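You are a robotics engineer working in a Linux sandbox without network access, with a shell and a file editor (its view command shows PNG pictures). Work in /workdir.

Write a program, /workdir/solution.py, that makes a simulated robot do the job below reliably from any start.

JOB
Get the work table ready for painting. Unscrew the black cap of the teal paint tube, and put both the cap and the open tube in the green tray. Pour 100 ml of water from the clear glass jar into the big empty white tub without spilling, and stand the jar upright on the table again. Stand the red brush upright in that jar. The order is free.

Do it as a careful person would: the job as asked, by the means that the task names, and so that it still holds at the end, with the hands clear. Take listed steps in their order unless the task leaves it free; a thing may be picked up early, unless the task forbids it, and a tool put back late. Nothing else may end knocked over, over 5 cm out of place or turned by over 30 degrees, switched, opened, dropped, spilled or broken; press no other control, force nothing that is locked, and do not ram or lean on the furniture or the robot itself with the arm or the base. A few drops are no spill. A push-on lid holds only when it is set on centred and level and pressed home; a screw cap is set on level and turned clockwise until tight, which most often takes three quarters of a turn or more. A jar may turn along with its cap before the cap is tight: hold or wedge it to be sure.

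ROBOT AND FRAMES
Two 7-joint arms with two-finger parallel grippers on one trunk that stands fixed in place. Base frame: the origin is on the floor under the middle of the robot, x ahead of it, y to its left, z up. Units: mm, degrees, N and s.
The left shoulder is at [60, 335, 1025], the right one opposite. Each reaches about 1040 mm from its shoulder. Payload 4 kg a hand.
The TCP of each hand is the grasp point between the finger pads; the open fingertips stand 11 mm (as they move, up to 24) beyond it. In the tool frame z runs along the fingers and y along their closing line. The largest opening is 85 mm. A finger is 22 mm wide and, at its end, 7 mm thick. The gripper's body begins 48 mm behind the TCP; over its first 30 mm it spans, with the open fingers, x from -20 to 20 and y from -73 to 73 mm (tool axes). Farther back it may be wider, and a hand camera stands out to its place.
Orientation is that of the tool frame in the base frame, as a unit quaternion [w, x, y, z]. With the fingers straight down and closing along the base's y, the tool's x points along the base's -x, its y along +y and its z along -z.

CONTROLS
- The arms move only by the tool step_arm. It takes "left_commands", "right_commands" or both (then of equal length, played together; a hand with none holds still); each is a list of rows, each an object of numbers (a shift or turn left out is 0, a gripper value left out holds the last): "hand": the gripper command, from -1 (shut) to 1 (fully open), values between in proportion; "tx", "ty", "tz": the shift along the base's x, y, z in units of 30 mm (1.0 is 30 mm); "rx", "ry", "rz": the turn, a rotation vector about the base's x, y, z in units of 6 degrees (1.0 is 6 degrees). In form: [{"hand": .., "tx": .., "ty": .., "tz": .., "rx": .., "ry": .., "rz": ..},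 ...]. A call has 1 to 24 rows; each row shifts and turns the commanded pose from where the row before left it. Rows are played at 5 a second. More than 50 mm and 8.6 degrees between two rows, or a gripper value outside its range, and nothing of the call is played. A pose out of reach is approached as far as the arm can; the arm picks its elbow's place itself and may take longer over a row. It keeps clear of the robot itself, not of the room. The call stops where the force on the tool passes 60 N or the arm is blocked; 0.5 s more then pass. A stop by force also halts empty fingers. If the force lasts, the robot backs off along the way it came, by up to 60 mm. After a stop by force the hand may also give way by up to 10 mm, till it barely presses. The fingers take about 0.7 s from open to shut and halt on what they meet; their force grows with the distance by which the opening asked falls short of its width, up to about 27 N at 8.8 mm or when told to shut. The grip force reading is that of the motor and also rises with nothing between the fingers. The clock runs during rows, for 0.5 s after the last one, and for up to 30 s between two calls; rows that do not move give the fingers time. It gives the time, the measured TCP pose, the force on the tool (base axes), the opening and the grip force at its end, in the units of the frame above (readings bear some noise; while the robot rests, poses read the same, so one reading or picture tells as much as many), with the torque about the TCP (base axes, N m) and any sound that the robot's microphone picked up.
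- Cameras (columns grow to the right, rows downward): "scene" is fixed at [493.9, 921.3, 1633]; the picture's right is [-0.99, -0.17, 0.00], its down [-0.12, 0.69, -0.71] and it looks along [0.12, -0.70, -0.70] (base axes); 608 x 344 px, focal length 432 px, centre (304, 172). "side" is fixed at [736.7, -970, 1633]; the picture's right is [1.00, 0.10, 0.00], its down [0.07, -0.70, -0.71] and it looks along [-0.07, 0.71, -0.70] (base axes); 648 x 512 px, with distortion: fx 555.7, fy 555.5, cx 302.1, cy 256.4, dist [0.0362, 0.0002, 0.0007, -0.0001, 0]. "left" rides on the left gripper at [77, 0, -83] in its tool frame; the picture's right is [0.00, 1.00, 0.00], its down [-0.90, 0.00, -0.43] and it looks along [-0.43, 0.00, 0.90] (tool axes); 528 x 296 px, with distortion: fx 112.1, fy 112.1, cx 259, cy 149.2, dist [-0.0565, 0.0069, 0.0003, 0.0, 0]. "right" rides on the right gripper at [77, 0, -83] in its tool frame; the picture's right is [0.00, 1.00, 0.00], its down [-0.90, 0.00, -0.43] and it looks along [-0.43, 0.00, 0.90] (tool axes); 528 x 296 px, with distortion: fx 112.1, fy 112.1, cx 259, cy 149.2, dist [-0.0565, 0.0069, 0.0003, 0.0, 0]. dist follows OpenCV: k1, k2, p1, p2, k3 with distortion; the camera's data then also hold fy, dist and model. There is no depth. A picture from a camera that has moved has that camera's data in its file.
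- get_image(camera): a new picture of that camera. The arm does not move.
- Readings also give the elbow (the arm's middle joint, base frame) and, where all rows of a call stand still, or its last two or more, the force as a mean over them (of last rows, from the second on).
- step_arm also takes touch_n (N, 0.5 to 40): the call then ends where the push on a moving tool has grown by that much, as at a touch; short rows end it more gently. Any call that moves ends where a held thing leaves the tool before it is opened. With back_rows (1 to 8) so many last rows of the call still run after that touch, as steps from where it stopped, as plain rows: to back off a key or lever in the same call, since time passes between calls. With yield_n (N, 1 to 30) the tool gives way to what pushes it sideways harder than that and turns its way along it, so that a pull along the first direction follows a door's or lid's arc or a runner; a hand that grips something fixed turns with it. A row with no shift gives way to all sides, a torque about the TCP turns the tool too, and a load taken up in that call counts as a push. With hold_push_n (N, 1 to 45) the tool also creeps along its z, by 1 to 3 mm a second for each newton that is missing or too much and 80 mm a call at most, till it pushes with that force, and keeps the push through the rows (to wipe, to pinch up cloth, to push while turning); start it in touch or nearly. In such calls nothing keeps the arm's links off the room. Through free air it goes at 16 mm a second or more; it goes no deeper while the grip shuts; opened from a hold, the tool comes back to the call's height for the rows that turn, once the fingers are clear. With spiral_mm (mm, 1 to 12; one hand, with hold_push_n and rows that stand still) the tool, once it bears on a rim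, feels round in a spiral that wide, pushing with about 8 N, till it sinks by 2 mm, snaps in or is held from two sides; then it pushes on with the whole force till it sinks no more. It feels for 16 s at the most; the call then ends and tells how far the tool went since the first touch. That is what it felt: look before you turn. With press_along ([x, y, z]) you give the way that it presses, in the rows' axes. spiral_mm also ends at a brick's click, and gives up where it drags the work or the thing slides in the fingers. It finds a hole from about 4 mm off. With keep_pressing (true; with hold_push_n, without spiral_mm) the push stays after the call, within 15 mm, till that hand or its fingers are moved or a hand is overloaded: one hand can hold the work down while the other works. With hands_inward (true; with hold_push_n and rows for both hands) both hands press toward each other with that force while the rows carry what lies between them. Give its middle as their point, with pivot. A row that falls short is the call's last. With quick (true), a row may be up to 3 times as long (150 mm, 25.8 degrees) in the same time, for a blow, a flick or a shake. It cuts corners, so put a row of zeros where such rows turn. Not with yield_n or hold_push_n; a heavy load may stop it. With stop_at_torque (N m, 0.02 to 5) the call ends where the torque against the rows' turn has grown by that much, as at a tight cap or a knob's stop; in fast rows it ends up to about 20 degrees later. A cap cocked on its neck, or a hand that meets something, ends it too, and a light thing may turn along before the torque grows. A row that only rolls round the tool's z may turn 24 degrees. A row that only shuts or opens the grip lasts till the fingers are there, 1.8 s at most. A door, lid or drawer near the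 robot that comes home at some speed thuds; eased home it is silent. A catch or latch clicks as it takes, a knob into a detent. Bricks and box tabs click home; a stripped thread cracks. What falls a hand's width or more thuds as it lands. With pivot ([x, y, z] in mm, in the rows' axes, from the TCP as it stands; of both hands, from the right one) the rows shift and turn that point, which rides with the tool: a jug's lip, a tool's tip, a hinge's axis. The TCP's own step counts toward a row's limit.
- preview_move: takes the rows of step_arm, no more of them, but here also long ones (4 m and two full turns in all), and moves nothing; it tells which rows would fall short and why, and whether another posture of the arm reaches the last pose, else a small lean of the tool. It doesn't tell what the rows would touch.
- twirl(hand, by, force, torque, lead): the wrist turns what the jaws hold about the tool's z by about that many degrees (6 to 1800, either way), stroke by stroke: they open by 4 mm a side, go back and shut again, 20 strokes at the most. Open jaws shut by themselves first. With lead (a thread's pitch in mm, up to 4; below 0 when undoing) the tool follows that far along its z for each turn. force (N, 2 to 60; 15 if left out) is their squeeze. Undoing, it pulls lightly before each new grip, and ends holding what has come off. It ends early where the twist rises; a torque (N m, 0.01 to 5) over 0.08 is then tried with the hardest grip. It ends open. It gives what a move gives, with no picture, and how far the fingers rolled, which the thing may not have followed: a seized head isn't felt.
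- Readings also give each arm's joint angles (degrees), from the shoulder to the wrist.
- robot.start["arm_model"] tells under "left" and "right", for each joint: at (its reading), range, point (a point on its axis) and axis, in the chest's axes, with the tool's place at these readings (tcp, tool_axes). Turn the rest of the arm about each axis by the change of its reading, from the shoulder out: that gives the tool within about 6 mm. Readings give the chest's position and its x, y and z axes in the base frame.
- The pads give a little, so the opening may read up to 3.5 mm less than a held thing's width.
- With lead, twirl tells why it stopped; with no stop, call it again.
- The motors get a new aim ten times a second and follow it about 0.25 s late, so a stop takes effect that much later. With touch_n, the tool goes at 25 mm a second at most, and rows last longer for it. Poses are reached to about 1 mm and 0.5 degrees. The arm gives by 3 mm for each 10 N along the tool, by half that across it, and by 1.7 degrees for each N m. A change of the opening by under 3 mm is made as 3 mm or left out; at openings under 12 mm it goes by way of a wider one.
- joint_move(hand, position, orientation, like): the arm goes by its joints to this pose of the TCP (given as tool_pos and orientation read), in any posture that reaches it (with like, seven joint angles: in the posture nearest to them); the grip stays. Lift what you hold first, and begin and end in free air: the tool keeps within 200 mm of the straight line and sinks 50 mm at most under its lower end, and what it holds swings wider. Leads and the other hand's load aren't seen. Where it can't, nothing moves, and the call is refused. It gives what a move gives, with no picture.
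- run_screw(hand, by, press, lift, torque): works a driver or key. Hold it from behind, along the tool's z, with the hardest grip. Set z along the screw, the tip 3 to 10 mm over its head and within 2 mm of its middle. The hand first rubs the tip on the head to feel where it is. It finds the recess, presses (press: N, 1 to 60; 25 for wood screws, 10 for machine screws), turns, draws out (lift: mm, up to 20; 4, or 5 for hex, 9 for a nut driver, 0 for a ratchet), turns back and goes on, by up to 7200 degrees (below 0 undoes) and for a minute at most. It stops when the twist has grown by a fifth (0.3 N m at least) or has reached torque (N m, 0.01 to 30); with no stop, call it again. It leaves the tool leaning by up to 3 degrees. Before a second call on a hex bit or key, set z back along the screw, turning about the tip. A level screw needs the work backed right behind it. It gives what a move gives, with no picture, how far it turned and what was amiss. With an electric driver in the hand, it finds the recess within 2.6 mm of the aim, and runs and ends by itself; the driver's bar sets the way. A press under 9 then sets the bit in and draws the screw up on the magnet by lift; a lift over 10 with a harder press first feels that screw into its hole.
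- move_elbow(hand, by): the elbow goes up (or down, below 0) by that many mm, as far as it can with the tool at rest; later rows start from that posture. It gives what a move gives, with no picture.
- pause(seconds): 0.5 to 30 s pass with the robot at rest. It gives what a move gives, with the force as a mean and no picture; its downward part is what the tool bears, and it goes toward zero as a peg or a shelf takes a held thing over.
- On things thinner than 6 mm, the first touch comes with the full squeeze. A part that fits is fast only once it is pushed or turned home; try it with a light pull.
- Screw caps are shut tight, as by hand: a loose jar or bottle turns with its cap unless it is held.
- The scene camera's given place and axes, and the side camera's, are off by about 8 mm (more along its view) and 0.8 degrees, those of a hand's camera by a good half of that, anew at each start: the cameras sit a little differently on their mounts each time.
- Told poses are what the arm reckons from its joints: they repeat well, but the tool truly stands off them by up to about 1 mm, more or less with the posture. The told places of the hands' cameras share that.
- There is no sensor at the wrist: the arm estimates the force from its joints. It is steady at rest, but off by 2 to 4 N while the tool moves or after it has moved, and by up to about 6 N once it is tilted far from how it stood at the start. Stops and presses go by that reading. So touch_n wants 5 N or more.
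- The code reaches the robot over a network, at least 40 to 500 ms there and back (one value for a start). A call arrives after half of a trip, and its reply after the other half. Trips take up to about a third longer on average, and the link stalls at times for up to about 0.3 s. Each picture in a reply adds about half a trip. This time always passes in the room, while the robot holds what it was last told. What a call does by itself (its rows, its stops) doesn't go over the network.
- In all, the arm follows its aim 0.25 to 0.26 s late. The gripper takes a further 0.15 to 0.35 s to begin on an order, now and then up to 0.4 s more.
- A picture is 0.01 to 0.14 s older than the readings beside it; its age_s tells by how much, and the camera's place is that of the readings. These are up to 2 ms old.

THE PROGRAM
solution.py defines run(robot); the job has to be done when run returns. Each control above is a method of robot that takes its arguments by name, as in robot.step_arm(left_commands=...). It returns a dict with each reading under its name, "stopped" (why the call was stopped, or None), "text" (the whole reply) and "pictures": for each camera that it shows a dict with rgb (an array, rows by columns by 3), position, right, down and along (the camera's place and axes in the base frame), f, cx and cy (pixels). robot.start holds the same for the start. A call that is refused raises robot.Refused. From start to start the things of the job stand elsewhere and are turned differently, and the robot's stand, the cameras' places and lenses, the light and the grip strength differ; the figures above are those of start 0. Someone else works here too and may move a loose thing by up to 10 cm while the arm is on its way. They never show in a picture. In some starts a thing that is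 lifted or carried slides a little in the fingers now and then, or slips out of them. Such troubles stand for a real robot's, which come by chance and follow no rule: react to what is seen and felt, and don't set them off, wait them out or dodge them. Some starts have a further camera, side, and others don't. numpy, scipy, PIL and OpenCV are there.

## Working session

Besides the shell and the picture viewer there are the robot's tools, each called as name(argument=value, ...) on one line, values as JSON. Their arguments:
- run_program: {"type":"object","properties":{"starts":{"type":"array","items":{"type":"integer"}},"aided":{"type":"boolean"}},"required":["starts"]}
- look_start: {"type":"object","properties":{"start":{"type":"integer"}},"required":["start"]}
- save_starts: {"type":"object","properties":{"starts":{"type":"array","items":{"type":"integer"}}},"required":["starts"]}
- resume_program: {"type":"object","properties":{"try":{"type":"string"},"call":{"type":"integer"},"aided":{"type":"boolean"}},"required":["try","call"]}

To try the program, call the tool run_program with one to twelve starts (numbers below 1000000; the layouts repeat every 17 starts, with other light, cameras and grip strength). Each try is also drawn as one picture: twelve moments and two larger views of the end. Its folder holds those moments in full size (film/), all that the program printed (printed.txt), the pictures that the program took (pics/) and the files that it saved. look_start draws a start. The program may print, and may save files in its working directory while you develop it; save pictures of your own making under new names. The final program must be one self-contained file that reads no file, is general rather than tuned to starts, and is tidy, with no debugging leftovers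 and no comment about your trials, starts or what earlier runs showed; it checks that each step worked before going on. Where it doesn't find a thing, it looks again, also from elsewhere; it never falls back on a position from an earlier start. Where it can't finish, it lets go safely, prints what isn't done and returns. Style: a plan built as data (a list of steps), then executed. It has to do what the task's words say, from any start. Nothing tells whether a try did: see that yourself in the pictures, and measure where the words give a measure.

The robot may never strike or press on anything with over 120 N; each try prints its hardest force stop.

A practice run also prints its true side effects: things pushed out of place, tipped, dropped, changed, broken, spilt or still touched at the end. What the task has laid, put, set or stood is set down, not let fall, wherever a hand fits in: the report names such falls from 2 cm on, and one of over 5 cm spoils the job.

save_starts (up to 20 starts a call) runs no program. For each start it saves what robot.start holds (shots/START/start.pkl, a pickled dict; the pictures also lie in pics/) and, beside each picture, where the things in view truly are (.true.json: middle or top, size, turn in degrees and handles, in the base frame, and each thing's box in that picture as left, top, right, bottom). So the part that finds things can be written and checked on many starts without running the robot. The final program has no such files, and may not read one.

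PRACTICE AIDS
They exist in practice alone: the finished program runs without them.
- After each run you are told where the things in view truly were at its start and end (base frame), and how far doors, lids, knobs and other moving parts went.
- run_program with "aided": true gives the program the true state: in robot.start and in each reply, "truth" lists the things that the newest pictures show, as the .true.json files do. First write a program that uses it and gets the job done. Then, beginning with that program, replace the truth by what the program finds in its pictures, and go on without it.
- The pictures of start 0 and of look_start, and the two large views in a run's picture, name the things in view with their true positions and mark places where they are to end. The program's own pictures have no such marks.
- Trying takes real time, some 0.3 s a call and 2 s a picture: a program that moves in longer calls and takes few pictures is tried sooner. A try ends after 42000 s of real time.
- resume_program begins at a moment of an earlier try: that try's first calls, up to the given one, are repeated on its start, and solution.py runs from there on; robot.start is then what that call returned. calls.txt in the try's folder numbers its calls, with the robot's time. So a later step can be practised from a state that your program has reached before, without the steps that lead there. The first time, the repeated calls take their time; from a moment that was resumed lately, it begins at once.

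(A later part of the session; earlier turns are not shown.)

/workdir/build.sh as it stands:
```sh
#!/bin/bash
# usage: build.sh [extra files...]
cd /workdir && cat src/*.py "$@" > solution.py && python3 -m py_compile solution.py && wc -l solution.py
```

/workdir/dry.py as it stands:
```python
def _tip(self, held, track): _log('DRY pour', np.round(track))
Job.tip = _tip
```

```bash
cd /workdir
cut -c1-250 runs/008_start34/log.txt
```

```text
1 t2.7 rows7 move<look_round<survey l[ 579  189 1011] w85.1 g0 F[ 0  0 -1] q[ 20  33  10  68  -5  80 129] r[ 580 -190 1010] w85.1 g0 F[0 0 1] q[ -6  39 -42  66  25  83 107]  ["left joints allow a turn about the tool's z of: [60.0, -340.0]", "right jo
2 img left look<look_round<survey tube[ 637 -127  754]/85 tray[ 830 -310  757]/0 jar[639  29 790]/0 tub[586 449 819]/0 brush[921  70 855]/8 gesso pot lid[760 108 789]/0 tube cap[690 -73 760]/85 yellow paint pot lid[765 -80 789]/0 varnish pot lid[795 
3 img right look<look_round<survey tube[ 637 -127  754]/85 tray[ 830 -310  757]/0 jar[639  29 790]/0 tub[586 449 819]/0 brush[921  70 855]/8 gesso pot lid[760 108 789]/0 tube cap[690 -73 760]/85 yellow paint pot lid[765 -80 789]/0 varnish pot lid[795
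4 t6.5 rows11 move<look_round<survey l[521 230 999] w85.1 g0 F[0 0 1] q[-12  30   8  98 -53  78 129] r[ 520 -230 1000] w85.1 g0 F[1 0 0] q[-50  42 -54  96 -21  57 101]  ["left joints allow a turn about the tool's z of: [50.0, -320.0]", "right joints 
5 img left look<look_round<survey tube[ 637 -127  754]/85 tray[ 830 -310  757]/0 jar[639  29 790]/0 tub[586 449 819]/0 brush[921  70 855]/8 tube cap[690 -73 760]/85 gesso pot lid[760 108 789]/0 varnish pot lid[795 210 789]/0 yellow paint pot lid[765 
6 img right look<look_round<survey tube[ 637 -127  754]/85 tray[ 830 -310  757]/0 jar[639  29 790]/0 tub[586 449 819]/0 brush[921  70 855]/8 tube cap[690 -73 760]/85 gesso pot lid[760 108 789]/0 varnish pot lid[795 210 789]/0 yellow paint pot lid[765
7 t9.0 rows8 move<look_round<survey l[ 500  180 1001] w85.1 g0 F[ 0  1 -1] q[ 40  13  33 106 -24  48  46] r[ 501 -180 1000] w85.1 g0 F[2 0 2] q[ -5  14 -21 105  -5  44  28]  ["left joints allow a turn about the tool's z of: [140.0, -260.0]", "right j
8 img left look<look_round<survey tube[ 637 -127  754]/85 tray[ 830 -310  757]/0 jar[639  29 790]/0 tub[586 449 819]/0 brush[921  70 855]/8 tube cap[690 -73 760]/85 gesso pot lid[760 108 789]/0 yellow paint pot lid[765 -80 789]/0 gesso pot[760 108 76
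9 img right look<look_round<survey tube[ 637 -127  754]/85 tray[ 830 -310  757]/0 jar[639  29 790]/0 tub[586 449 819]/0 brush[921  70 855]/8 tube cap[690 -73 760]/85 gesso pot lid[760 108 789]/0 yellow paint pot lid[765 -80 789]/0 gesso pot[760 108 7
10 t11.5 rows8 move<look_round<survey l[540 170 999] w85.1 g0 F[ 1  0 -2] q[ 72  25  62 102 -13  44 -24] r[ 539 -170 1000] w85.1 g0 F[ 0 -1  0] q[ 43  17  19 101  15  44 -50]  ["left joints allow a turn about the tool's z of: [230.0, -190.0]", "right
11 img left look<look_round<survey tube[ 637 -127  754]/85 tray[ 830 -310  757]/0 jar[639  29 790]/0 tub[586 449 819]/0 brush[921  70 855]/8 tube cap[690 -73 760]/85 gesso pot lid[760 108 789]/0 yellow paint pot lid[765 -80 789]/0 varnish pot lid[795
12 img right look<look_round<survey tube[ 637 -127  754]/85 tray[ 830 -310  757]/0 jar[639  29 790]/0 tub[586 449 819]/0 brush[921  70 855]/8 tube cap[690 -73 760]/85 gesso pot lid[760 108 789]/0 yellow paint pot lid[765 -80 789]/0 varnish pot lid[79
     find_tray [ 824.1 -305.9  740. ] h91.1 r0.0 q1.07  0.52s
     find_tub [588. 449. 740.] h0.0 r90.0 q0.68  0.25s
     find_tube [ 637.8 -127.3  754. ] h44.7 r5.0 q0.66  0.34s
     find_jar [638.4  28.1 740. ] h0.0 r90.0 q0.47 w63.5 0.87s
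     find_brush [939.5  75.1 961. ] h19.6 r79.9 q0.56  0.57s
>>> Done: look over the table.
13 t21.1 rows9 move<close_in<take_tube r[ 631 -135  875] w66.5 g0 F[-1  0  3] q[ -2  39 -22  94   2  28  30]  ["right joints allow a turn about the tool's z of: [260.0, -190.0]"]
14 img right look<close_in<take_tube tube[ 637 -127  754]/85 tray[ 830 -310  757]/0 jar[639  29 790]/0 tub[586 449 819]/0 brush[921  70 855]/8 tube cap[690 -73 760]/85 yellow paint pot lid[765 -80 789]/0 yellow paint pot[765 -80 766]/0 green paint po
     find_tube [ 636.8 -128.   754. ] h45.3 r5.0 q0.72  0.08s
15 t22.4 rows3 move<close_in<take_tube r[ 649 -114  811] w66.5 g0 F[-1 -1  1] q[  2  47 -20  91   4  22  29]  ["right joints allow a turn about the tool's z of: [260.0, -190.0]"]
16 img right look<close_in<take_tube tube[ 637 -127  754]/85 tray[ 830 -310  757]/0 jar[639  29 790]/0 tub[586 449 819]/0 brush[921  70 855]/8 tube cap[690 -73 760]/85 yellow paint pot lid[765 -80 789]/0 yellow paint pot[765 -80 766]/0 green paint po
     find_tube [ 636.7 -128.4  754. ] h45.3 r5.0 q0.70  0.04s
17 t25.1 rows10 feel<grasp<take_tube r[ 665 -101  766] w66.0 g0 F[-1 -1  2] q[  4  53 -18  88   4  19  29]  ["right joints allow a turn about the tool's z of: [260.0, -190.0]"]
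18 t26.4 rows1 grip<grasp<take_tube r[ 666 -101  766] w36.3 g24 F[0 0 2] q[  4  53 -19  88   4  18  30]  ["right joints allow a turn about the tool's z of: [260.0, -190.0]"]
19 t28.2 rows6 move<take_tube<unscrew_cap r[ 665 -100  920] w36.3 g23 F[ 1 -1 -1] q[  3  40 -21  81   2  38  28]  ["right joints allow a turn about the tool's z of: [240.0, -190.0]"]
20 img right look<see_held_tube<unscrew_cap tube[ 637 -128  908]/85 tray[ 830 -310  757]/0 jar[639  29 790]/0 tub[586 449 819]/0 brush[921  70 855]/8 tube cap[690 -74 914]/85 yellow paint pot lid[765 -80 789]/0 yellow paint pot[765 -80 766]/0 green p
     find_held_tube [ 638.1 -130.1  897.5] h46.2 r8.0 q0.47  0.15s
21 t32.7 rows15 move<unscrew_cap l[ 560   69 1023] w56.4 g0 F[-1  0  0] q[-17  41 -23  92 -58  65 122] r[558 -78 943] w36.1 g22 F[2 0 0] q[-26  49 -56  90  -2  44  76]  ["left joints allow a turn about the tool's z of: [140.0, -300.0]", "right joints
22 img left look<see_held_tube<unscrew_cap tube[ 557 -111  919]/67 tray[ 830 -310  757]/0 jar[639  29 790]/0 tub[586 449 819]/0 brush[921  70 855]/8 tube cap[558 -42 949]/67 yellow paint pot lid[765 -80 789]/0 yellow paint pot[765 -80 766]/0 green pa
23 img right look<see_held_tube<unscrew_cap tube[ 557 -111  919]/67 tray[ 830 -310  757]/0 jar[639  29 790]/0 tub[586 449 819]/0 brush[921  70 855]/8 tube cap[558 -42 949]/67 yellow paint pot lid[765 -80 789]/0 yellow paint pot[765 -80 766]/0 green p
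     find_held_tube [ 557.7 -111.2  917.7] h89.7 r23.1 q0.53  0.26s
24 t34.3 rows3 move<unscrew_cap l[558   6 967] w56.4 g0 F[-2  0  1] q[-12  48 -26  94 -63  55 130]  ["left joints allow a turn about the tool's z of: [140.0, -310.0]"]
25 img left look<see_held_tube<unscrew_cap tube[ 557 -112  919]/67 tray[ 830 -310  757]/0 jar[639  29 790]/0 tub[586 449 819]/0 brush[921  70 855]/8 tube cap[558 -42 949]/67 yellow paint pot lid[765 -80 789]/0 yellow paint pot[765 -80 766]/0 gesso po
26 img right look<see_held_tube<unscrew_cap tube[ 557 -111  919]/67 tray[ 830 -310  757]/0 jar[639  29 790]/0 tub[586 449 819]/0 brush[921  70 855]/8 tube cap[558 -42 949]/67 yellow paint pot lid[765 -80 789]/0 yellow paint pot[765 -80 766]/0 gesso p
     find_held_tube [ 559.6 -111.5  918.5] h91.0 r22.9 q0.50  0.29s
27 t37.0 rows8 feel<unscrew_cap l[558 -31 954] w56.4 g0 F[-1  0  1] q[ -9  50 -28  95 -68  49 133]  ["left joints allow a turn about the tool's z of: [150.0, -310.0]"]
28 t65.7 twirl unscrew_cap l[558 -20 958] w36.8 g24 F[ 0 -1  0] q[   4   45   -5   95  -78   64 -154] STOP it has come off its thread and is still held ['fingers rolled: -470.0', 'strokes: 3']
29 t67.2 rows5 move<unscrew_cap l[557  53 990] w36.8 g24 F[-1 -2  0] q[  -3   41   -3   95  -72   72 -156]  ["left joints allow a turn about the tool's z of: [360.0, -20.0]"]
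30 t68.9 rows17 roll<unscrew_cap l[556  53 989] w36.8 g24 F[0 0 0] q[  13   42   22   96  -82   86 -175]  ['left hand out of reach, approached as far as the arm can: row 2 (row 2: joint 7 at its end (1 is at the shoulder); short by 0.0 mm and 11.0 de
>>> Done: unscrew the cap.
31 t71.5 rows9 move<bring_over_tray<stow_tube r[ 846 -312  943] w36.1 g23 F[ 1 -1  0] q[ -9  67 -25  18   6  79  45]  ["right joints allow a turn about the tool's z of: [220.0, -130.0]"]
32 img right look<bring_over_tray<stow_tube tube[ 817 -340  927]/80 tray[ 830 -310  757]/0 jar[639  29 790]/0 tub[586 449 819]/0 brush[921  70 855]/8 tube cap[556  42 985]/68 yellow paint pot lid[765 -80 789]/0 gesso pot lid[760 108 789]/0 yellow pai
     find_tray [ 830.4 -314.1  740. ] h90.4 r0.0 q0.90  0.09s
33 img right look<see_held_tube<stow_tube tube[ 817 -340  926]/80 tray[ 830 -310  757]/0 jar[639  29 790]/0 tub[586 449 819]/0 brush[921  70 855]/8 tube cap[556  42 985]/68 yellow paint pot lid[765 -80 789]/0 gesso pot lid[760 108 789]/0 yellow paint
     find_held_tube [ 824.  -333.2  911.1] h43.9 r28.2 q0.26  0.08s
>>> Setback in 'put the open tube in the tray': no way to lay the tube in the tray is in reach.
34 t73.4 pause regroup   
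35 t75.2 rows5 lift_clear<regroup l[ 556  108 1020] w36.8 g24 F[ 0  0 -1] q[  20   45   46   95  -86  105 -175]  ["left joints allow a turn about the tool's z of: [350.0, 0.0]"]
36 t76.5 rows4 lift_clear<regroup r[ 845 -313  980] w36.1 g23 F[-1 -1 -1] q[ -6  71 -24   1   6  91  46]  ["right joints allow a turn about the tool's z of: [220.0, -130.0]"]
37 t77.4 rows7 roll<regroup l[ 555  107 1021] w36.8 g24 F[0 0 0] q[  22   46   50   95  -88  108 -175]  ['left hand out of reach, approached as far as the arm can: row 1 (row 1: joint 7 at its end (1 is at the shoulder); short by 1.0 mm and 16.0 degr
38 t78.1 rows19 move<regroup l[ 554  108 1021] w36.8 g24 F[ 0 -1  0] q[  23   47   52   95  -88  108 -175]  ['left hand out of reach, approached as far as the arm can: row 1 (row 1: joint 7 at its end (1 is at the shoulder); short by 6.0 mm and 4.0 d
>>> Setback in 'put the open tube in the tray': the left hand fell short (None).
39 t79.7 pause regroup   
40 t81.2 rows5 lift_clear<regroup l[ 553  163 1045] w36.8 g24 F[-1 -1  1] q[  17   46   54   92  -85  114 -175]  ["left joints allow a turn about the tool's z of: [350.0, 0.0]"]
41 t82.4 rows3 lift_clear<regroup r[ 845 -313  980] w36.1 g23 F[-1 -1 -1] q[ -6  71 -24   1   6  91  46]  ["right joints allow a turn about the tool's z of: [220.0, -130.0]"]
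42 t83.2 rows7 roll<regroup l[ 552  164 1044] w36.8 g24 F[0 0 1] q[  19   48   58   92  -87  118 -175]  ['left hand out of reach, approached as far as the arm can: row 1 (row 1: joint 6, 7 at its end (1 is at the shoulder); short by 1.0 mm and 16.0 d
43 t84.0 rows19 move<regroup l[ 552  165 1043] w36.8 g24 F[0 0 1] q[  19   48   58   93  -87  117 -175]  ['left hand out of reach, approached as far as the arm can: row 1 (row 1: joint 6, 7 at its end (1 is at the shoulder); short by 4.0 mm and 3.0 d
>>> Setback in 'put the open tube in the tray': the left hand fell short (None).
>>> Not done: put the open tube in the tray.
END t 84.0
```

```bash
cd /workdir && for s in 36 39; do grep -A40 twirl runs/008_start$s/log.txt | head -22 | cut -c1-200; echo; done
```

```text
28 t69.0 twirl unscrew_cap l[559 -24 959] w36.5 g24 F[0 0 2] q[   5   43   -7   96  -76   59 -158] STOP it has come off its thread and is still held ['fingers rolled: -470.0', 'strokes: 3']
29 t70.6 rows5 move<unscrew_cap l[556  47 995] w36.5 g24 F[ 0 -3  2] q[  -2   39   -4   96  -70   68 -160]  ["left joints allow a turn about the tool's z of: [360.0, -10.0]"]
30 t74.1 rows16 roll<unscrew_cap l[554  47 994] w36.5 g24 F[0 0 4] q[  26   44   41   98  -88   93 -175]  ['left hand out of reach, approached as far as the arm can: row 2 (row 2: joint 7 at its end (
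>>> Done: unscrew the cap.
31 t77.1 rows10 move<bring_over_tray<stow_tube r[ 759 -378  942] w35.5 g23 F[0 0 0] q[-17  46 -14  62  -5  53  40]  ["right joints allow a turn about the tool's z of: [240.0, -160.0]"]
32 img right look<bring_over_tray<stow_tube tube[ 724 -397  921]/75 tray[ 720 -381  757]/0 jar[598  27 790]/0 tub[509 223 819]/0 brush[871  70 855]/8 tube cap[556  42 991]/64 gesso pot lid[710 108 789
     find_tray [ 746.9 -406.1  740. ] h97.1 r0.0 q0.65  0.09s
>>> The tray has moved.
33 t79.4 rows5 move<bring_over_tray<stow_tube r[ 777 -394  940] w35.5 g24 F[-1  0  0] q[-20  61 -22  33  -3  80  70]  ["right joints allow a turn about the tool's z of: [250.0, -110.0]"]
34 img right look<bring_over_tray<stow_tube tube[ 756 -428  920]/75 tray[ 720 -381  757]/0 jar[598  27 790]/0 tub[509 223 819]/0 brush[871  70 855]/8 tube cap[556  42 991]/64 gesso pot lid[710 108 789
     find_tray [ 723.1 -382.3  740. ] h5.9 r0.0 q0.79  0.08s
>>> The tray has moved.
35 t81.6 rows5 move<bring_over_tray<stow_tube r[ 765 -382  941] w35.5 g23 F[0 0 0] q[-17  47 -14  60  -5  54  40]  ["right joints allow a turn about the tool's z of: [240.0, -160.0]"]
36 img right look<bring_over_tray<stow_tube tube[ 730 -402  921]/75 tray[ 720 -381  757]/0 jar[598  27 790]/0 tub[509 223 819]/0 brush[871  70 855]/8 tube cap[556  42 991]/64 gesso pot lid[710 108 789
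     find_tray [ 739.8 -360.3  740. ] h97.9 r0.0 q0.42  0.08s
>>> The tray has moved.
37 t83.9 rows5 move<bring_over_tray<stow_tube r[ 770 -349  940] w35.5 g23 F[ 1 -1 -1] q[-18  58 -23  40  -3  74  66]  ["right joints allow a turn about the tool's z of: [260.0, -120.0]"]
38 img right look<bring_over_tray<stow_tube tube[ 750 -383  920]/75 tray[ 720 -381  757]/0 jar[598  27 790]/0 tub[509 223 819]/0 brush[871  70 855]/8 tube cap[556  42 991]/64 gesso pot lid[710 108 789
     find_tray [ 719.1 -381.3  740. ] h6.6 r0.0 q0.66  0.08s
>>> The tray has moved.
>>> Setback in 'put the open tube in the tray': the tray does not stay in one place.
39 t85.9 pause regroup   

28 t77.0 twirl unscrew_cap l[561 -23 959] w36.3 g28 F[1 0 3] q[   5   45   -6   92  -73   62 -150] STOP it has come off its thread and is still held ['fingers rolled: -460.0', 'strokes: 3']
29 t78.9 rows5 move<unscrew_cap l[561  49 994] w36.3 g28 F[2 0 2] q[  -2   40   -4   92  -68   70 -152]  ["left joints allow a turn about the tool's z of: [360.0, -20.0]"]
30 t81.0 rows15 roll<unscrew_cap l[562  48 995] w36.3 g27 F[ 1 -1  2] q[  22   44   35   93  -84   92 -176]  ['left hand out of reach, approached as far as the arm can: row 2 (row 2: joint 7 at its en
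>>> Done: unscrew the cap.
31 t84.0 rows10 move<bring_over_tray<stow_tube r[ 740 -456  942] w36.3 g28 F[-1 -1 -1] q[-22  46  -7  63 -17  56  56]  ["right joints allow a turn about the tool's z of: [250.0, -150.0]"]
32 img right look<bring_over_tray<stow_tube tube[ 708 -475  930]/84 tray[ 716 -448  757]/0 jar[553  78 790]/0 tub[520 421 819]/0 brush[871  70 855]/8 tube cap[561  37 989]/63 gesso pot lid[710 108 789
     find_tray [ 745.2 -470.7  740. ] h101.6 r0.0 q0.65  0.08s
>>> The tray has moved.
33 t86.7 rows5 move<bring_over_tray<stow_tube r[ 759 -460  942] w36.3 g28 F[ 1 -1 -3] q[-25  61 -14  31 -13  84  80]  ["right joints allow a turn about the tool's z of: [260.0, -100.0]"]
34 img right look<bring_over_tray<stow_tube tube[ 741 -493  929]/84 tray[ 716 -448  757]/0 jar[553  78 790]/0 tub[520 421 819]/0 brush[871  70 855]/8 tube cap[561  37 990]/63 gesso pot lid[710 108 789
     find_tray [ 764.8 -466.3  740. ] h100.9 r0.0 q0.44  0.08s
>>> The tray has moved.
35 t88.9 rows2 move<bring_over_tray<stow_tube r[ 779 -456  943] w36.3 g28 F[ 0  0 -2] q[-22  66 -13  20 -13  89  78]  ["right joints allow a turn about the tool's z of: [260.0, -100.0]"]
36 img right look<bring_over_tray<stow_tube tube[ 761 -489  930]/84 tray[ 716 -448  757]/0 jar[553  78 790]/0 tub[520 421 819]/0 brush[871  70 855]/8 tube cap[561  37 990]/63 gesso pot lid[710 108 789
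     find_tray None 0.08s
>>> Setback in 'put the open tube in the tray': the tray is not to be seen where it was.
37 t91.6 pause regroup   
38 t93.5 rows5 lift_clear<regroup l[ 563  102 1023] w36.3 g28 F[1 1 3] q[  21   44   46   91  -83  103 -176]  ["left joints allow a turn about the tool's z of: [350.0, 0.0]"]
39 t95.2 rows4 lift_clear<regroup r[ 779 -456  980] w36.3 g28 F[ 0  0 -4] q[-21  71 -13   2 -13 101  74]  ["right joints allow a turn about the tool's z of: [250.0, -100.0]"]
40 t96.7 rows7 roll<regroup l[ 563  102 1022] w36.3 g28 F[ 1 -1  3] q[  25   47   53   91  -87  108 -176]  ['left hand out of reach, approached as far as the arm can: row 1 (row 1: joint 7 at its end 
41 t97.8 rows20 move<regroup l[ 562  102 1023] w36.3 g28 F[1 1 2] q[  26   48   55   91  -88  109 -175]  ['left hand out of reach, approached as far as the arm can: row 1 (row 1: joint 7 at its end (1
>>> Setback in 'put the open tube in the tray': the left hand fell short (None).
```

```bash
cd /workdir && ls -la . src && cat build.sh && wc -l src/* && cat src/a_geom.py src/b_view.py
```

```text
.:
total 184
drwxr-xr-x  9 agent agent  4096 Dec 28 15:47 .
drwxr-xr-x 22 root  root   4096 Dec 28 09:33 ..
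drwxr-xr-x  2 agent agent  4096 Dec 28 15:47 __pycache__
-rw-r--r--  1 agent agent  3899 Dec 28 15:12 base0.py
-rwxr-xr-x  1 agent agent   152 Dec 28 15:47 build.sh
-rw-r--r--  1 agent agent   553 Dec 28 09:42 crops.py
-rw-r--r--  1 agent agent  1446 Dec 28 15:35 dev.py
-rw-r--r--  1 agent agent    78 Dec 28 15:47 dry.py
-rw-r--r--  1 agent agent  2562 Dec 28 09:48 kin.py
-rw-r--r--  1 agent agent 20484 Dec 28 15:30 layouts.pk
-rw-r--r--  1 agent agent   791 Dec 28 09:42 mont.py
drwxr-xr-x  2 agent agent  4096 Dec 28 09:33 pics
drwxr-xr-x 16 agent agent  4096 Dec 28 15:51 runs
drwxr-xr-x 19 agent agent  4096 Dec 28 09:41 shots
-rw-r--r--  1 agent agent 64854 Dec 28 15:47 solution.py
drwxr-xr-x  2 agent agent  4096 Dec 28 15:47 src
drwxr-xr-x  3 agent agent  4096 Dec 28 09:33 start0
-rw-r--r--  1 agent agent  1321 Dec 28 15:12 t1.py
-rw-r--r--  1 agent agent  1287 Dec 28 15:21 t2.py
-rw-r--r--  1 agent agent   367 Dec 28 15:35 t3.py
-rw-r--r--  1 agent agent   988 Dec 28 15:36 t4.py
-rw-r--r--  1 agent agent  2551 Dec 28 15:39 t5.py
-rw-r--r--  1 agent agent  1577 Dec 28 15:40 t6.py
-rw-r--r--  1 agent agent  3230 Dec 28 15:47 tail.py
drwxr-xr-x  2 agent agent  4096 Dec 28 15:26 v

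src:
total 80
drwxr-xr-x 2 agent agent  4096 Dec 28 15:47 .
drwxr-xr-x 9 agent agent  4096 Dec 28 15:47 ..
-rw-r--r-- 1 agent agent  3655 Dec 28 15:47 a_geom.py
-rw-r--r-- 1 agent agent  9302 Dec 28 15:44 b_view.py
-rw-r--r-- 1 agent agent  3844 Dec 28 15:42 c_fit.py
-rw-r--r-- 1 agent agent  9124 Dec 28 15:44 d_find.py
-rw-r--r-- 1 agent agent  6419 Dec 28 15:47 e_arms.py
-rw-r--r-- 1 agent agent  2486 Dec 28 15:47 f_pour.py
-rw-r--r-- 1 agent agent 26716 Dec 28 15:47 g_job.py
#!/bin/bash
# usage: build.sh [extra files...]
cd /workdir && cat src/*.py "$@" > solution.py && python3 -m py_compile solution.py && wc -l solution.py
  116 src/a_geom.py
  183 src/b_view.py
   82 src/c_fit.py
  184 src/d_find.py
  139 src/e_arms.py
   48 src/f_pour.py
  557 src/g_job.py
 1309 total
"""Gets the work table ready for painting: opens the teal tube, pours 100 ml, stands the brush in the jar."""
from collections import namedtuple

import cv2
import numpy as np
from scipy.optimize import brentq, least_squares
from scipy.spatial.transform import Rotation, Slerp

UP = np.array([0.0, 0.0, 1.0])
HANDS = ("left", "right")

# Sizes and heights in mm.
TABLE = 740.0
TRAY_LENGTH, TRAY_WIDTH, TRAY_FLOOR, TRAY_RIM = 300.0, 250.0, TABLE + 7, TABLE + 35
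TUB_RADIUS, TUB_OPENING, TUB_TOP = 88.0, 65.0, TABLE + 158
JAR_RADIUS, JAR_BORE, JAR_HEIGHT, JAR_FLOOR = 39.5, 36.5, 100.0, 7.0
TUBE_TAIL, TUBE_SHOULDER, TUBE_RADIUS = 75.0, 52.0, 19.3
CAP_SEAT, CAP_LENGTH, CAP_RADIUS = 63.0, 24.5, 18.5
BRUSH_LENGTH, POT_RADIUS, POT_TOP = 216.0, 38.5, TABLE + 55

# How the things are held: from the tube's middle, from the brush's upper end, and over the jar's foot.
TUBE_HOLD, BRUSH_HOLD, JAR_HOLD = 40.0, 35.0, 58.0
JAR_TILT = 70.0

Thing = namedtuple("Thing", "place axis quality water", defaults=(1.0, None))


class Setback(Exception):
    """A check has failed; the step may be tried again."""


class Pose(namedtuple("Pose", "place axes")):
    """Where a hand's TCP is, and its tool axes as columns."""

    def shifted(self, by):
        return Pose(self.place + by, self.axes)

    def raised(self, by):
        return self.shifted(by * UP)

    def backed(self, by):
        return self.shifted(-by * self.axes[:, 2])

    def above(self, z):
        return self.raised(max(z - self.place[2], 0))

    def own(self, thing):
        """A thing as told in the tool's axes."""
        return thing._replace(place=(thing.place - self.place) @ self.axes, axis=thing.axis @ self.axes)

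    def carrying(self, thing):
        """Where a thing is that is told in the tool's axes."""
        return thing._replace(place=self.place + self.axes @ thing.place, axis=self.axes @ thing.axis)


def unit(v):
    v = np.asarray(v, float)
    return v / np.linalg.norm(v, axis=-1, keepdims=True)


def turn(axis, degrees):
    return cv2.Rodrigues(unit(axis) * np.radians(degrees))[0]


def level(heading, rising=0.0):
    """The unit vector that points along a heading, and upwards by rising degrees."""
    a, b = np.broadcast_arrays(np.radians(heading), np.radians(rising))
    return np.stack([np.cos(a) * np.cos(b), np.sin(a) * np.cos(b), np.sin(b)], -1)


def heading_of(v):
    return float(np.degrees(np.arctan2(v[1], v[0])))


def wrap(degrees):
    return (degrees + 180.0) % 360.0 - 180.0


def at(xy, z):
    xy = np.asarray(xy, float)[..., :2]
    return np.concatenate([xy, np.broadcast_to(z, xy.shape[:-1])[..., None]], -1)


def apart(a, b):
    """The distance as seen from above."""
    return np.linalg.norm(np.asarray(a)[..., :2] - np.asarray(b)[..., :2], axis=-1)


def soft(x, zero, one):
    return np.clip((x - zero) / (one - zero), 0, 1)


def attitude(heading, tilt):
    """Tool axes: fingers swung up from straight down by tilt towards heading, the camera on that side."""
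    return turn(UP, heading) @ turn([0, 1, 0], -tilt) @ np.diag([1.0, -1.0, -1.0])


def ring(centre, radius, count=48):
    return centre[..., None, :] + radius * level(np.arange(count) * 360.0 / count)




def angle(a, b):
    return float(np.degrees(np.arccos(np.clip(a @ b, -1, 1))))


def aligning(a, b):
    """The smallest turn that takes one unit vector to another."""
    return turn(np.cross(a, b) + 1e-12, angle(a, b))


def pose_for(held, place, axis, axes):
    """The pose, as near to axes as can be, that brings a held thing to a place and axis."""
    axes = aligning(axes @ held.axis, axis) @ axes
    return Pose(place - axes @ held.place, axes)
# ---------------------------------------------------------------- pictures

class View:
    """A picture of a hand camera, with the camera's model corrected by its mount error."""

    def __init__(self, hand, picture, mount, opening):
        self.hand, self.opening = hand, opening
        self.rgb = np.asarray(picture["rgb"]).astype(np.float32)
        self.told_place = np.array(picture["position"], float)
        self.told_axes = Rotation.from_matrix(
            np.array([picture["right"], picture["down"], picture["along"]], float).T).as_matrix()
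        self.focal = np.array([picture["f"], picture.get("fy", picture["f"])], float)
        self.centre = np.array([picture["cx"], picture["cy"]], float) - 0.5
        self.dist = np.array(picture.get("dist", np.zeros(5)), float)
        self.mount(mount)
        r, g, b = np.moveaxis(np.log(cv2.GaussianBlur(self.rgb, (0, 0), 0.7) + 8), -1, 0)
        self.tones = {"light": g, "dark": -g, "green": g - r, "blue": b - r,
                      "red": np.maximum(r - g - 0.5 * np.maximum(g - b - 0.3, 0), 0),
                      "teal": soft(g - r, 0.2, 1.2) * soft(g - b, 0.3, 0.18),
                      "tray": soft(g - r, 0.3, 0.8) * soft(g - b, 0.15, 0.25) * soft(g - b, 0.75, 0.55)}

    def mount(self, error):
        self.place = self.told_place + self.told_axes @ error[:3]
        self.axes = self.told_axes @ cv2.Rodrigues(np.radians(error[3:]))[0]

    def _distort(self, p):
        k1, k2, p1, p2, k3 = self.dist
        x, y = p[..., 0], p[..., 1]
        r2 = x * x + y * y
        k = 1 + r2 * (k1 + r2 * (k2 + r2 * k3))
        return np.stack([x * k + 2 * p1 * x * y + p2 * (r2 + 2 * x * x),
                         y * k + p1 * (r2 + 2 * y * y) + 2 * p2 * x * y], -1)

    def project(self, points):
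        c = (np.asarray(points, float) - self.place) @ self.axes
        flat = np.clip(c[..., :2] / np.maximum(c[..., 2:], 1e-3), -5, 5)
        return self._distort(flat) * self.focal + self.centre

    def bearings(self, pixels):
        """Unit vectors towards pixels, in the camera's own axes."""
        seen = (np.asarray(pixels, float) - self.centre) / self.focal
        p = seen.copy()
        for _ in range(25):
            p += 0.7 * (seen - self._distort(p))
        return unit(np.concatenate([p, np.ones_like(p[..., :1])], -1))

    def rays(self, pixels):
        return self.bearings(pixels) @ self.axes.T

    def on_plane(self, pixels, z):
        d = self.rays(pixels)
        return self.place + d * ((z - self.place[2]) / np.minimum(d[..., 2], -1e-3))[..., None]

    def shows(self, pixels):
        """Whether pixels lie in the picture and clear of the camera's own gripper."""
        h, w = self.rgb.shape[:2]
        inside = (pixels[..., 0] > 2) & (pixels[..., 0] < w - 3) & (pixels[..., 1] > 2) & (pixels[..., 1] < h - 3)
        x, y = np.moveaxis((pixels - self.centre) / self.focal, -1, 0)
        pad = 0.0042 * self.opening
        return inside & (y < np.interp(np.abs(x), [pad - 0.04, pad, pad + 0.2, 1.0, 1.9], [0.65, 0.1, 0.1, 0.42, 1.35]))

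    def sample(self, pixels, tone=None):
        image = self.tones.get(tone, self.rgb)
        flat = np.asarray(pixels, np.float32).reshape(-1, 2)
        padded = np.zeros((-(-len(flat) // 1024) * 1024, 2), np.float32)
        padded[:len(flat)] = flat
        values = cv2.remap(image, padded.reshape(-1, 1024, 2), None, cv2.INTER_CUBIC, borderMode=cv2.BORDER_REPLICATE)
        return values.reshape(len(padded), -1)[:len(flat)].reshape(pixels.shape[:-1] + image.shape[2:])


class Plan:
    """A grid on the table; pictures are laid on it as seen from above."""

    def __init__(self, low, high, step):
        self.low, self.step = np.array(low, float), step
        self.xy = np.stack(np.meshgrid(np.arange(low[0], high[0], step), np.arange(low[1], high[1], step)), -1)

    def points(self, z):
        return np.concatenate([self.xy, np.full_like(self.xy[..., :1], z)], -1)

    def place(self, cells):
        return self.low + self.step * np.asarray(cells, float)

    def lay(self, view, z, tone=None, steepest=70.0):
        """The picture on the plane at height z, and the cells that it shows well."""
        points = self.points(z)
        pixels = view.project(points)
        steep = unit(view.place - points)[..., 2] > np.cos(np.radians(steepest))
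        return view.sample(pixels, tone), view.shows(pixels) & steep

    def blend(self, views, z, tone):
        """A tone on the plane at height z, as the mean of the views that show it."""
        images, good = map(np.array, zip(*[self.lay(view, z, tone) for view in views]))
        return ((images * good).sum(0) / np.maximum(good.sum(0), 1)).astype(np.float32)

    def mean(self, image, inner, outer):
        """The mean of an image over a ring round each cell."""
        steps = np.arange(-(outer // self.step), outer // self.step + 1) * self.step
        distance = np.hypot(*np.meshgrid(steps, steps))
        kernel = ((distance >= inner) & (distance <= outer)).astype(np.float32)
        return cv2.filter2D(image, -1, kernel / kernel.sum())

    def peaks(self, image, count, spacing):
        """The places of the highest maxima."""
        image, places = image.copy(), []
        for _ in range(count):
            places.append(self.xy.reshape(-1, 2)[image.argmax()])
            image[apart(self.xy, places[-1]) < spacing] = -np.inf
        return places


def peak(values, k):
    """The place of a maximum between samples."""
    a, b, c = values[k - 1], values[k], values[k + 1]
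    return k + 0.5 * (a - c) / min(a - 2 * b + c, -1e-9)


def matches(views):
    """Spots on the table that two views share: (view, view, pixel, pixel)."""
    plan, half, reach = Plan((330, -620), (1150, 620), 2.5), 7, 14
    laid = []
    for view in views:
        image, good = plan.lay(view, TABLE + 15, steepest=58.0)
        image = cv2.GaussianBlur(image, (0, 0), 0.8)
        laid.append((image, cv2.erode(good.astype(np.uint8), np.ones((2 * half + 1,) * 2), borderValue=0)))
    found = []
    for i, (first, good_first) in enumerate(laid):
        grey = np.sqrt(np.maximum(first.mean(2), 1))
        corners = cv2.goodFeaturesToTrack(grey, 160, 0.002, 6, mask=good_first, blockSize=7)
        for x, y in ([] if corners is None else corners[:, 0].astype(int)):
            patch = first[y - half:y + half + 1, x - half:x + half + 1]
            x0, y0 = max(x - half - reach, 0), max(y - half - reach, 0)
            for j, (second, good_second) in enumerate(laid):
                if j == i or not good_second[y, x]:
                    continue
                score = cv2.matchTemplate(second[y0:y + half + reach + 1, x0:x + half + reach + 1], patch,
                                          cv2.TM_CCOEFF_NORMED)
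                v, u = np.unravel_index(score.argmax(), score.shape)
                if score[v, u] < 0.85 or not (0 < u < score.shape[1] - 1 and 0 < v < score.shape[0] - 1):
                    continue
                other = (x0 + half + peak(score[v], u), y0 + half + peak(score[:, u], v))
                found.append((i, j, views[i].project(at(plan.place((x, y)), TABLE + 15)),
                              views[j].project(at(plan.place(other), TABLE + 15))))
    return found


def calibrate(views):
    """Finds how each hand camera really sits on its mount: rays to the same spot have to meet, most on the table."""
    found = matches(views)
    errors, usual = np.zeros(12), np.tile([4, 4, 8, 0.5, 0.5, 0.5], 2)
    if len(found) < 100:
        return dict(zip(HANDS, errors.reshape(2, 6))), 0
    index = np.array([m[:2] for m in found])
    bearings = np.array([m[2:] for m in found])
    bearings = np.concatenate([bearings, bearings[..., :1]], -1)
    for n, view in enumerate(views):
        bearings[index == n] = view.bearings(bearings[index == n][:, :2])

    def meeting(errors):
        """Per match: by how many pixels the rays miss, the height at which they meet, and its pixels per mm."""
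        for view in views:
            view.mount(errors.reshape(2, 6)[HANDS.index(view.hand)])
        places = np.array([v.place for v in views])[index]
        a, b = np.einsum("nkij,nkj->kni", np.array([v.axes for v in views])[index], bearings)
        base, normal = places[:, 1] - places[:, 0], np.cross(a, b)
        spread = np.hypot(np.linalg.norm(np.cross(base, a), axis=1), np.linalg.norm(np.cross(base, b), axis=1))
        sine = np.linalg.norm(normal, axis=1) + 1e-6
        height = places[:, 0, 2] + a[:, 2] * (np.cross(base, b) * normal).sum(1) / sine ** 2
        focal = views[0].focal[0]
        return -focal * (base * normal).sum(1) / spread, height, focal * sine / 450

    def residuals(errors, on_table):
        miss, height, gain = meeting(errors)
        return np.r_[miss, ((height - TABLE) * gain)[on_table], 0.3 * errors / usual]

    on_table = np.zeros(len(found), bool)
    for scale, band in ((1.5, 0), (0.5, 7), (0.3, 4), (0.25, 3), (0.25, 0)):
        errors = least_squares(residuals, errors, loss="cauchy", f_scale=scale, x_scale=usual, args=(on_table,)).x
        miss, height, gain = meeting(errors)
        on_table = (np.abs(height - TABLE) < band) & (np.abs(miss) < 0.6) & (gain > 0.06)
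    return dict(zip(HANDS, errors.reshape(2, 6))), int((np.abs(miss) < 0.5).sum())
```

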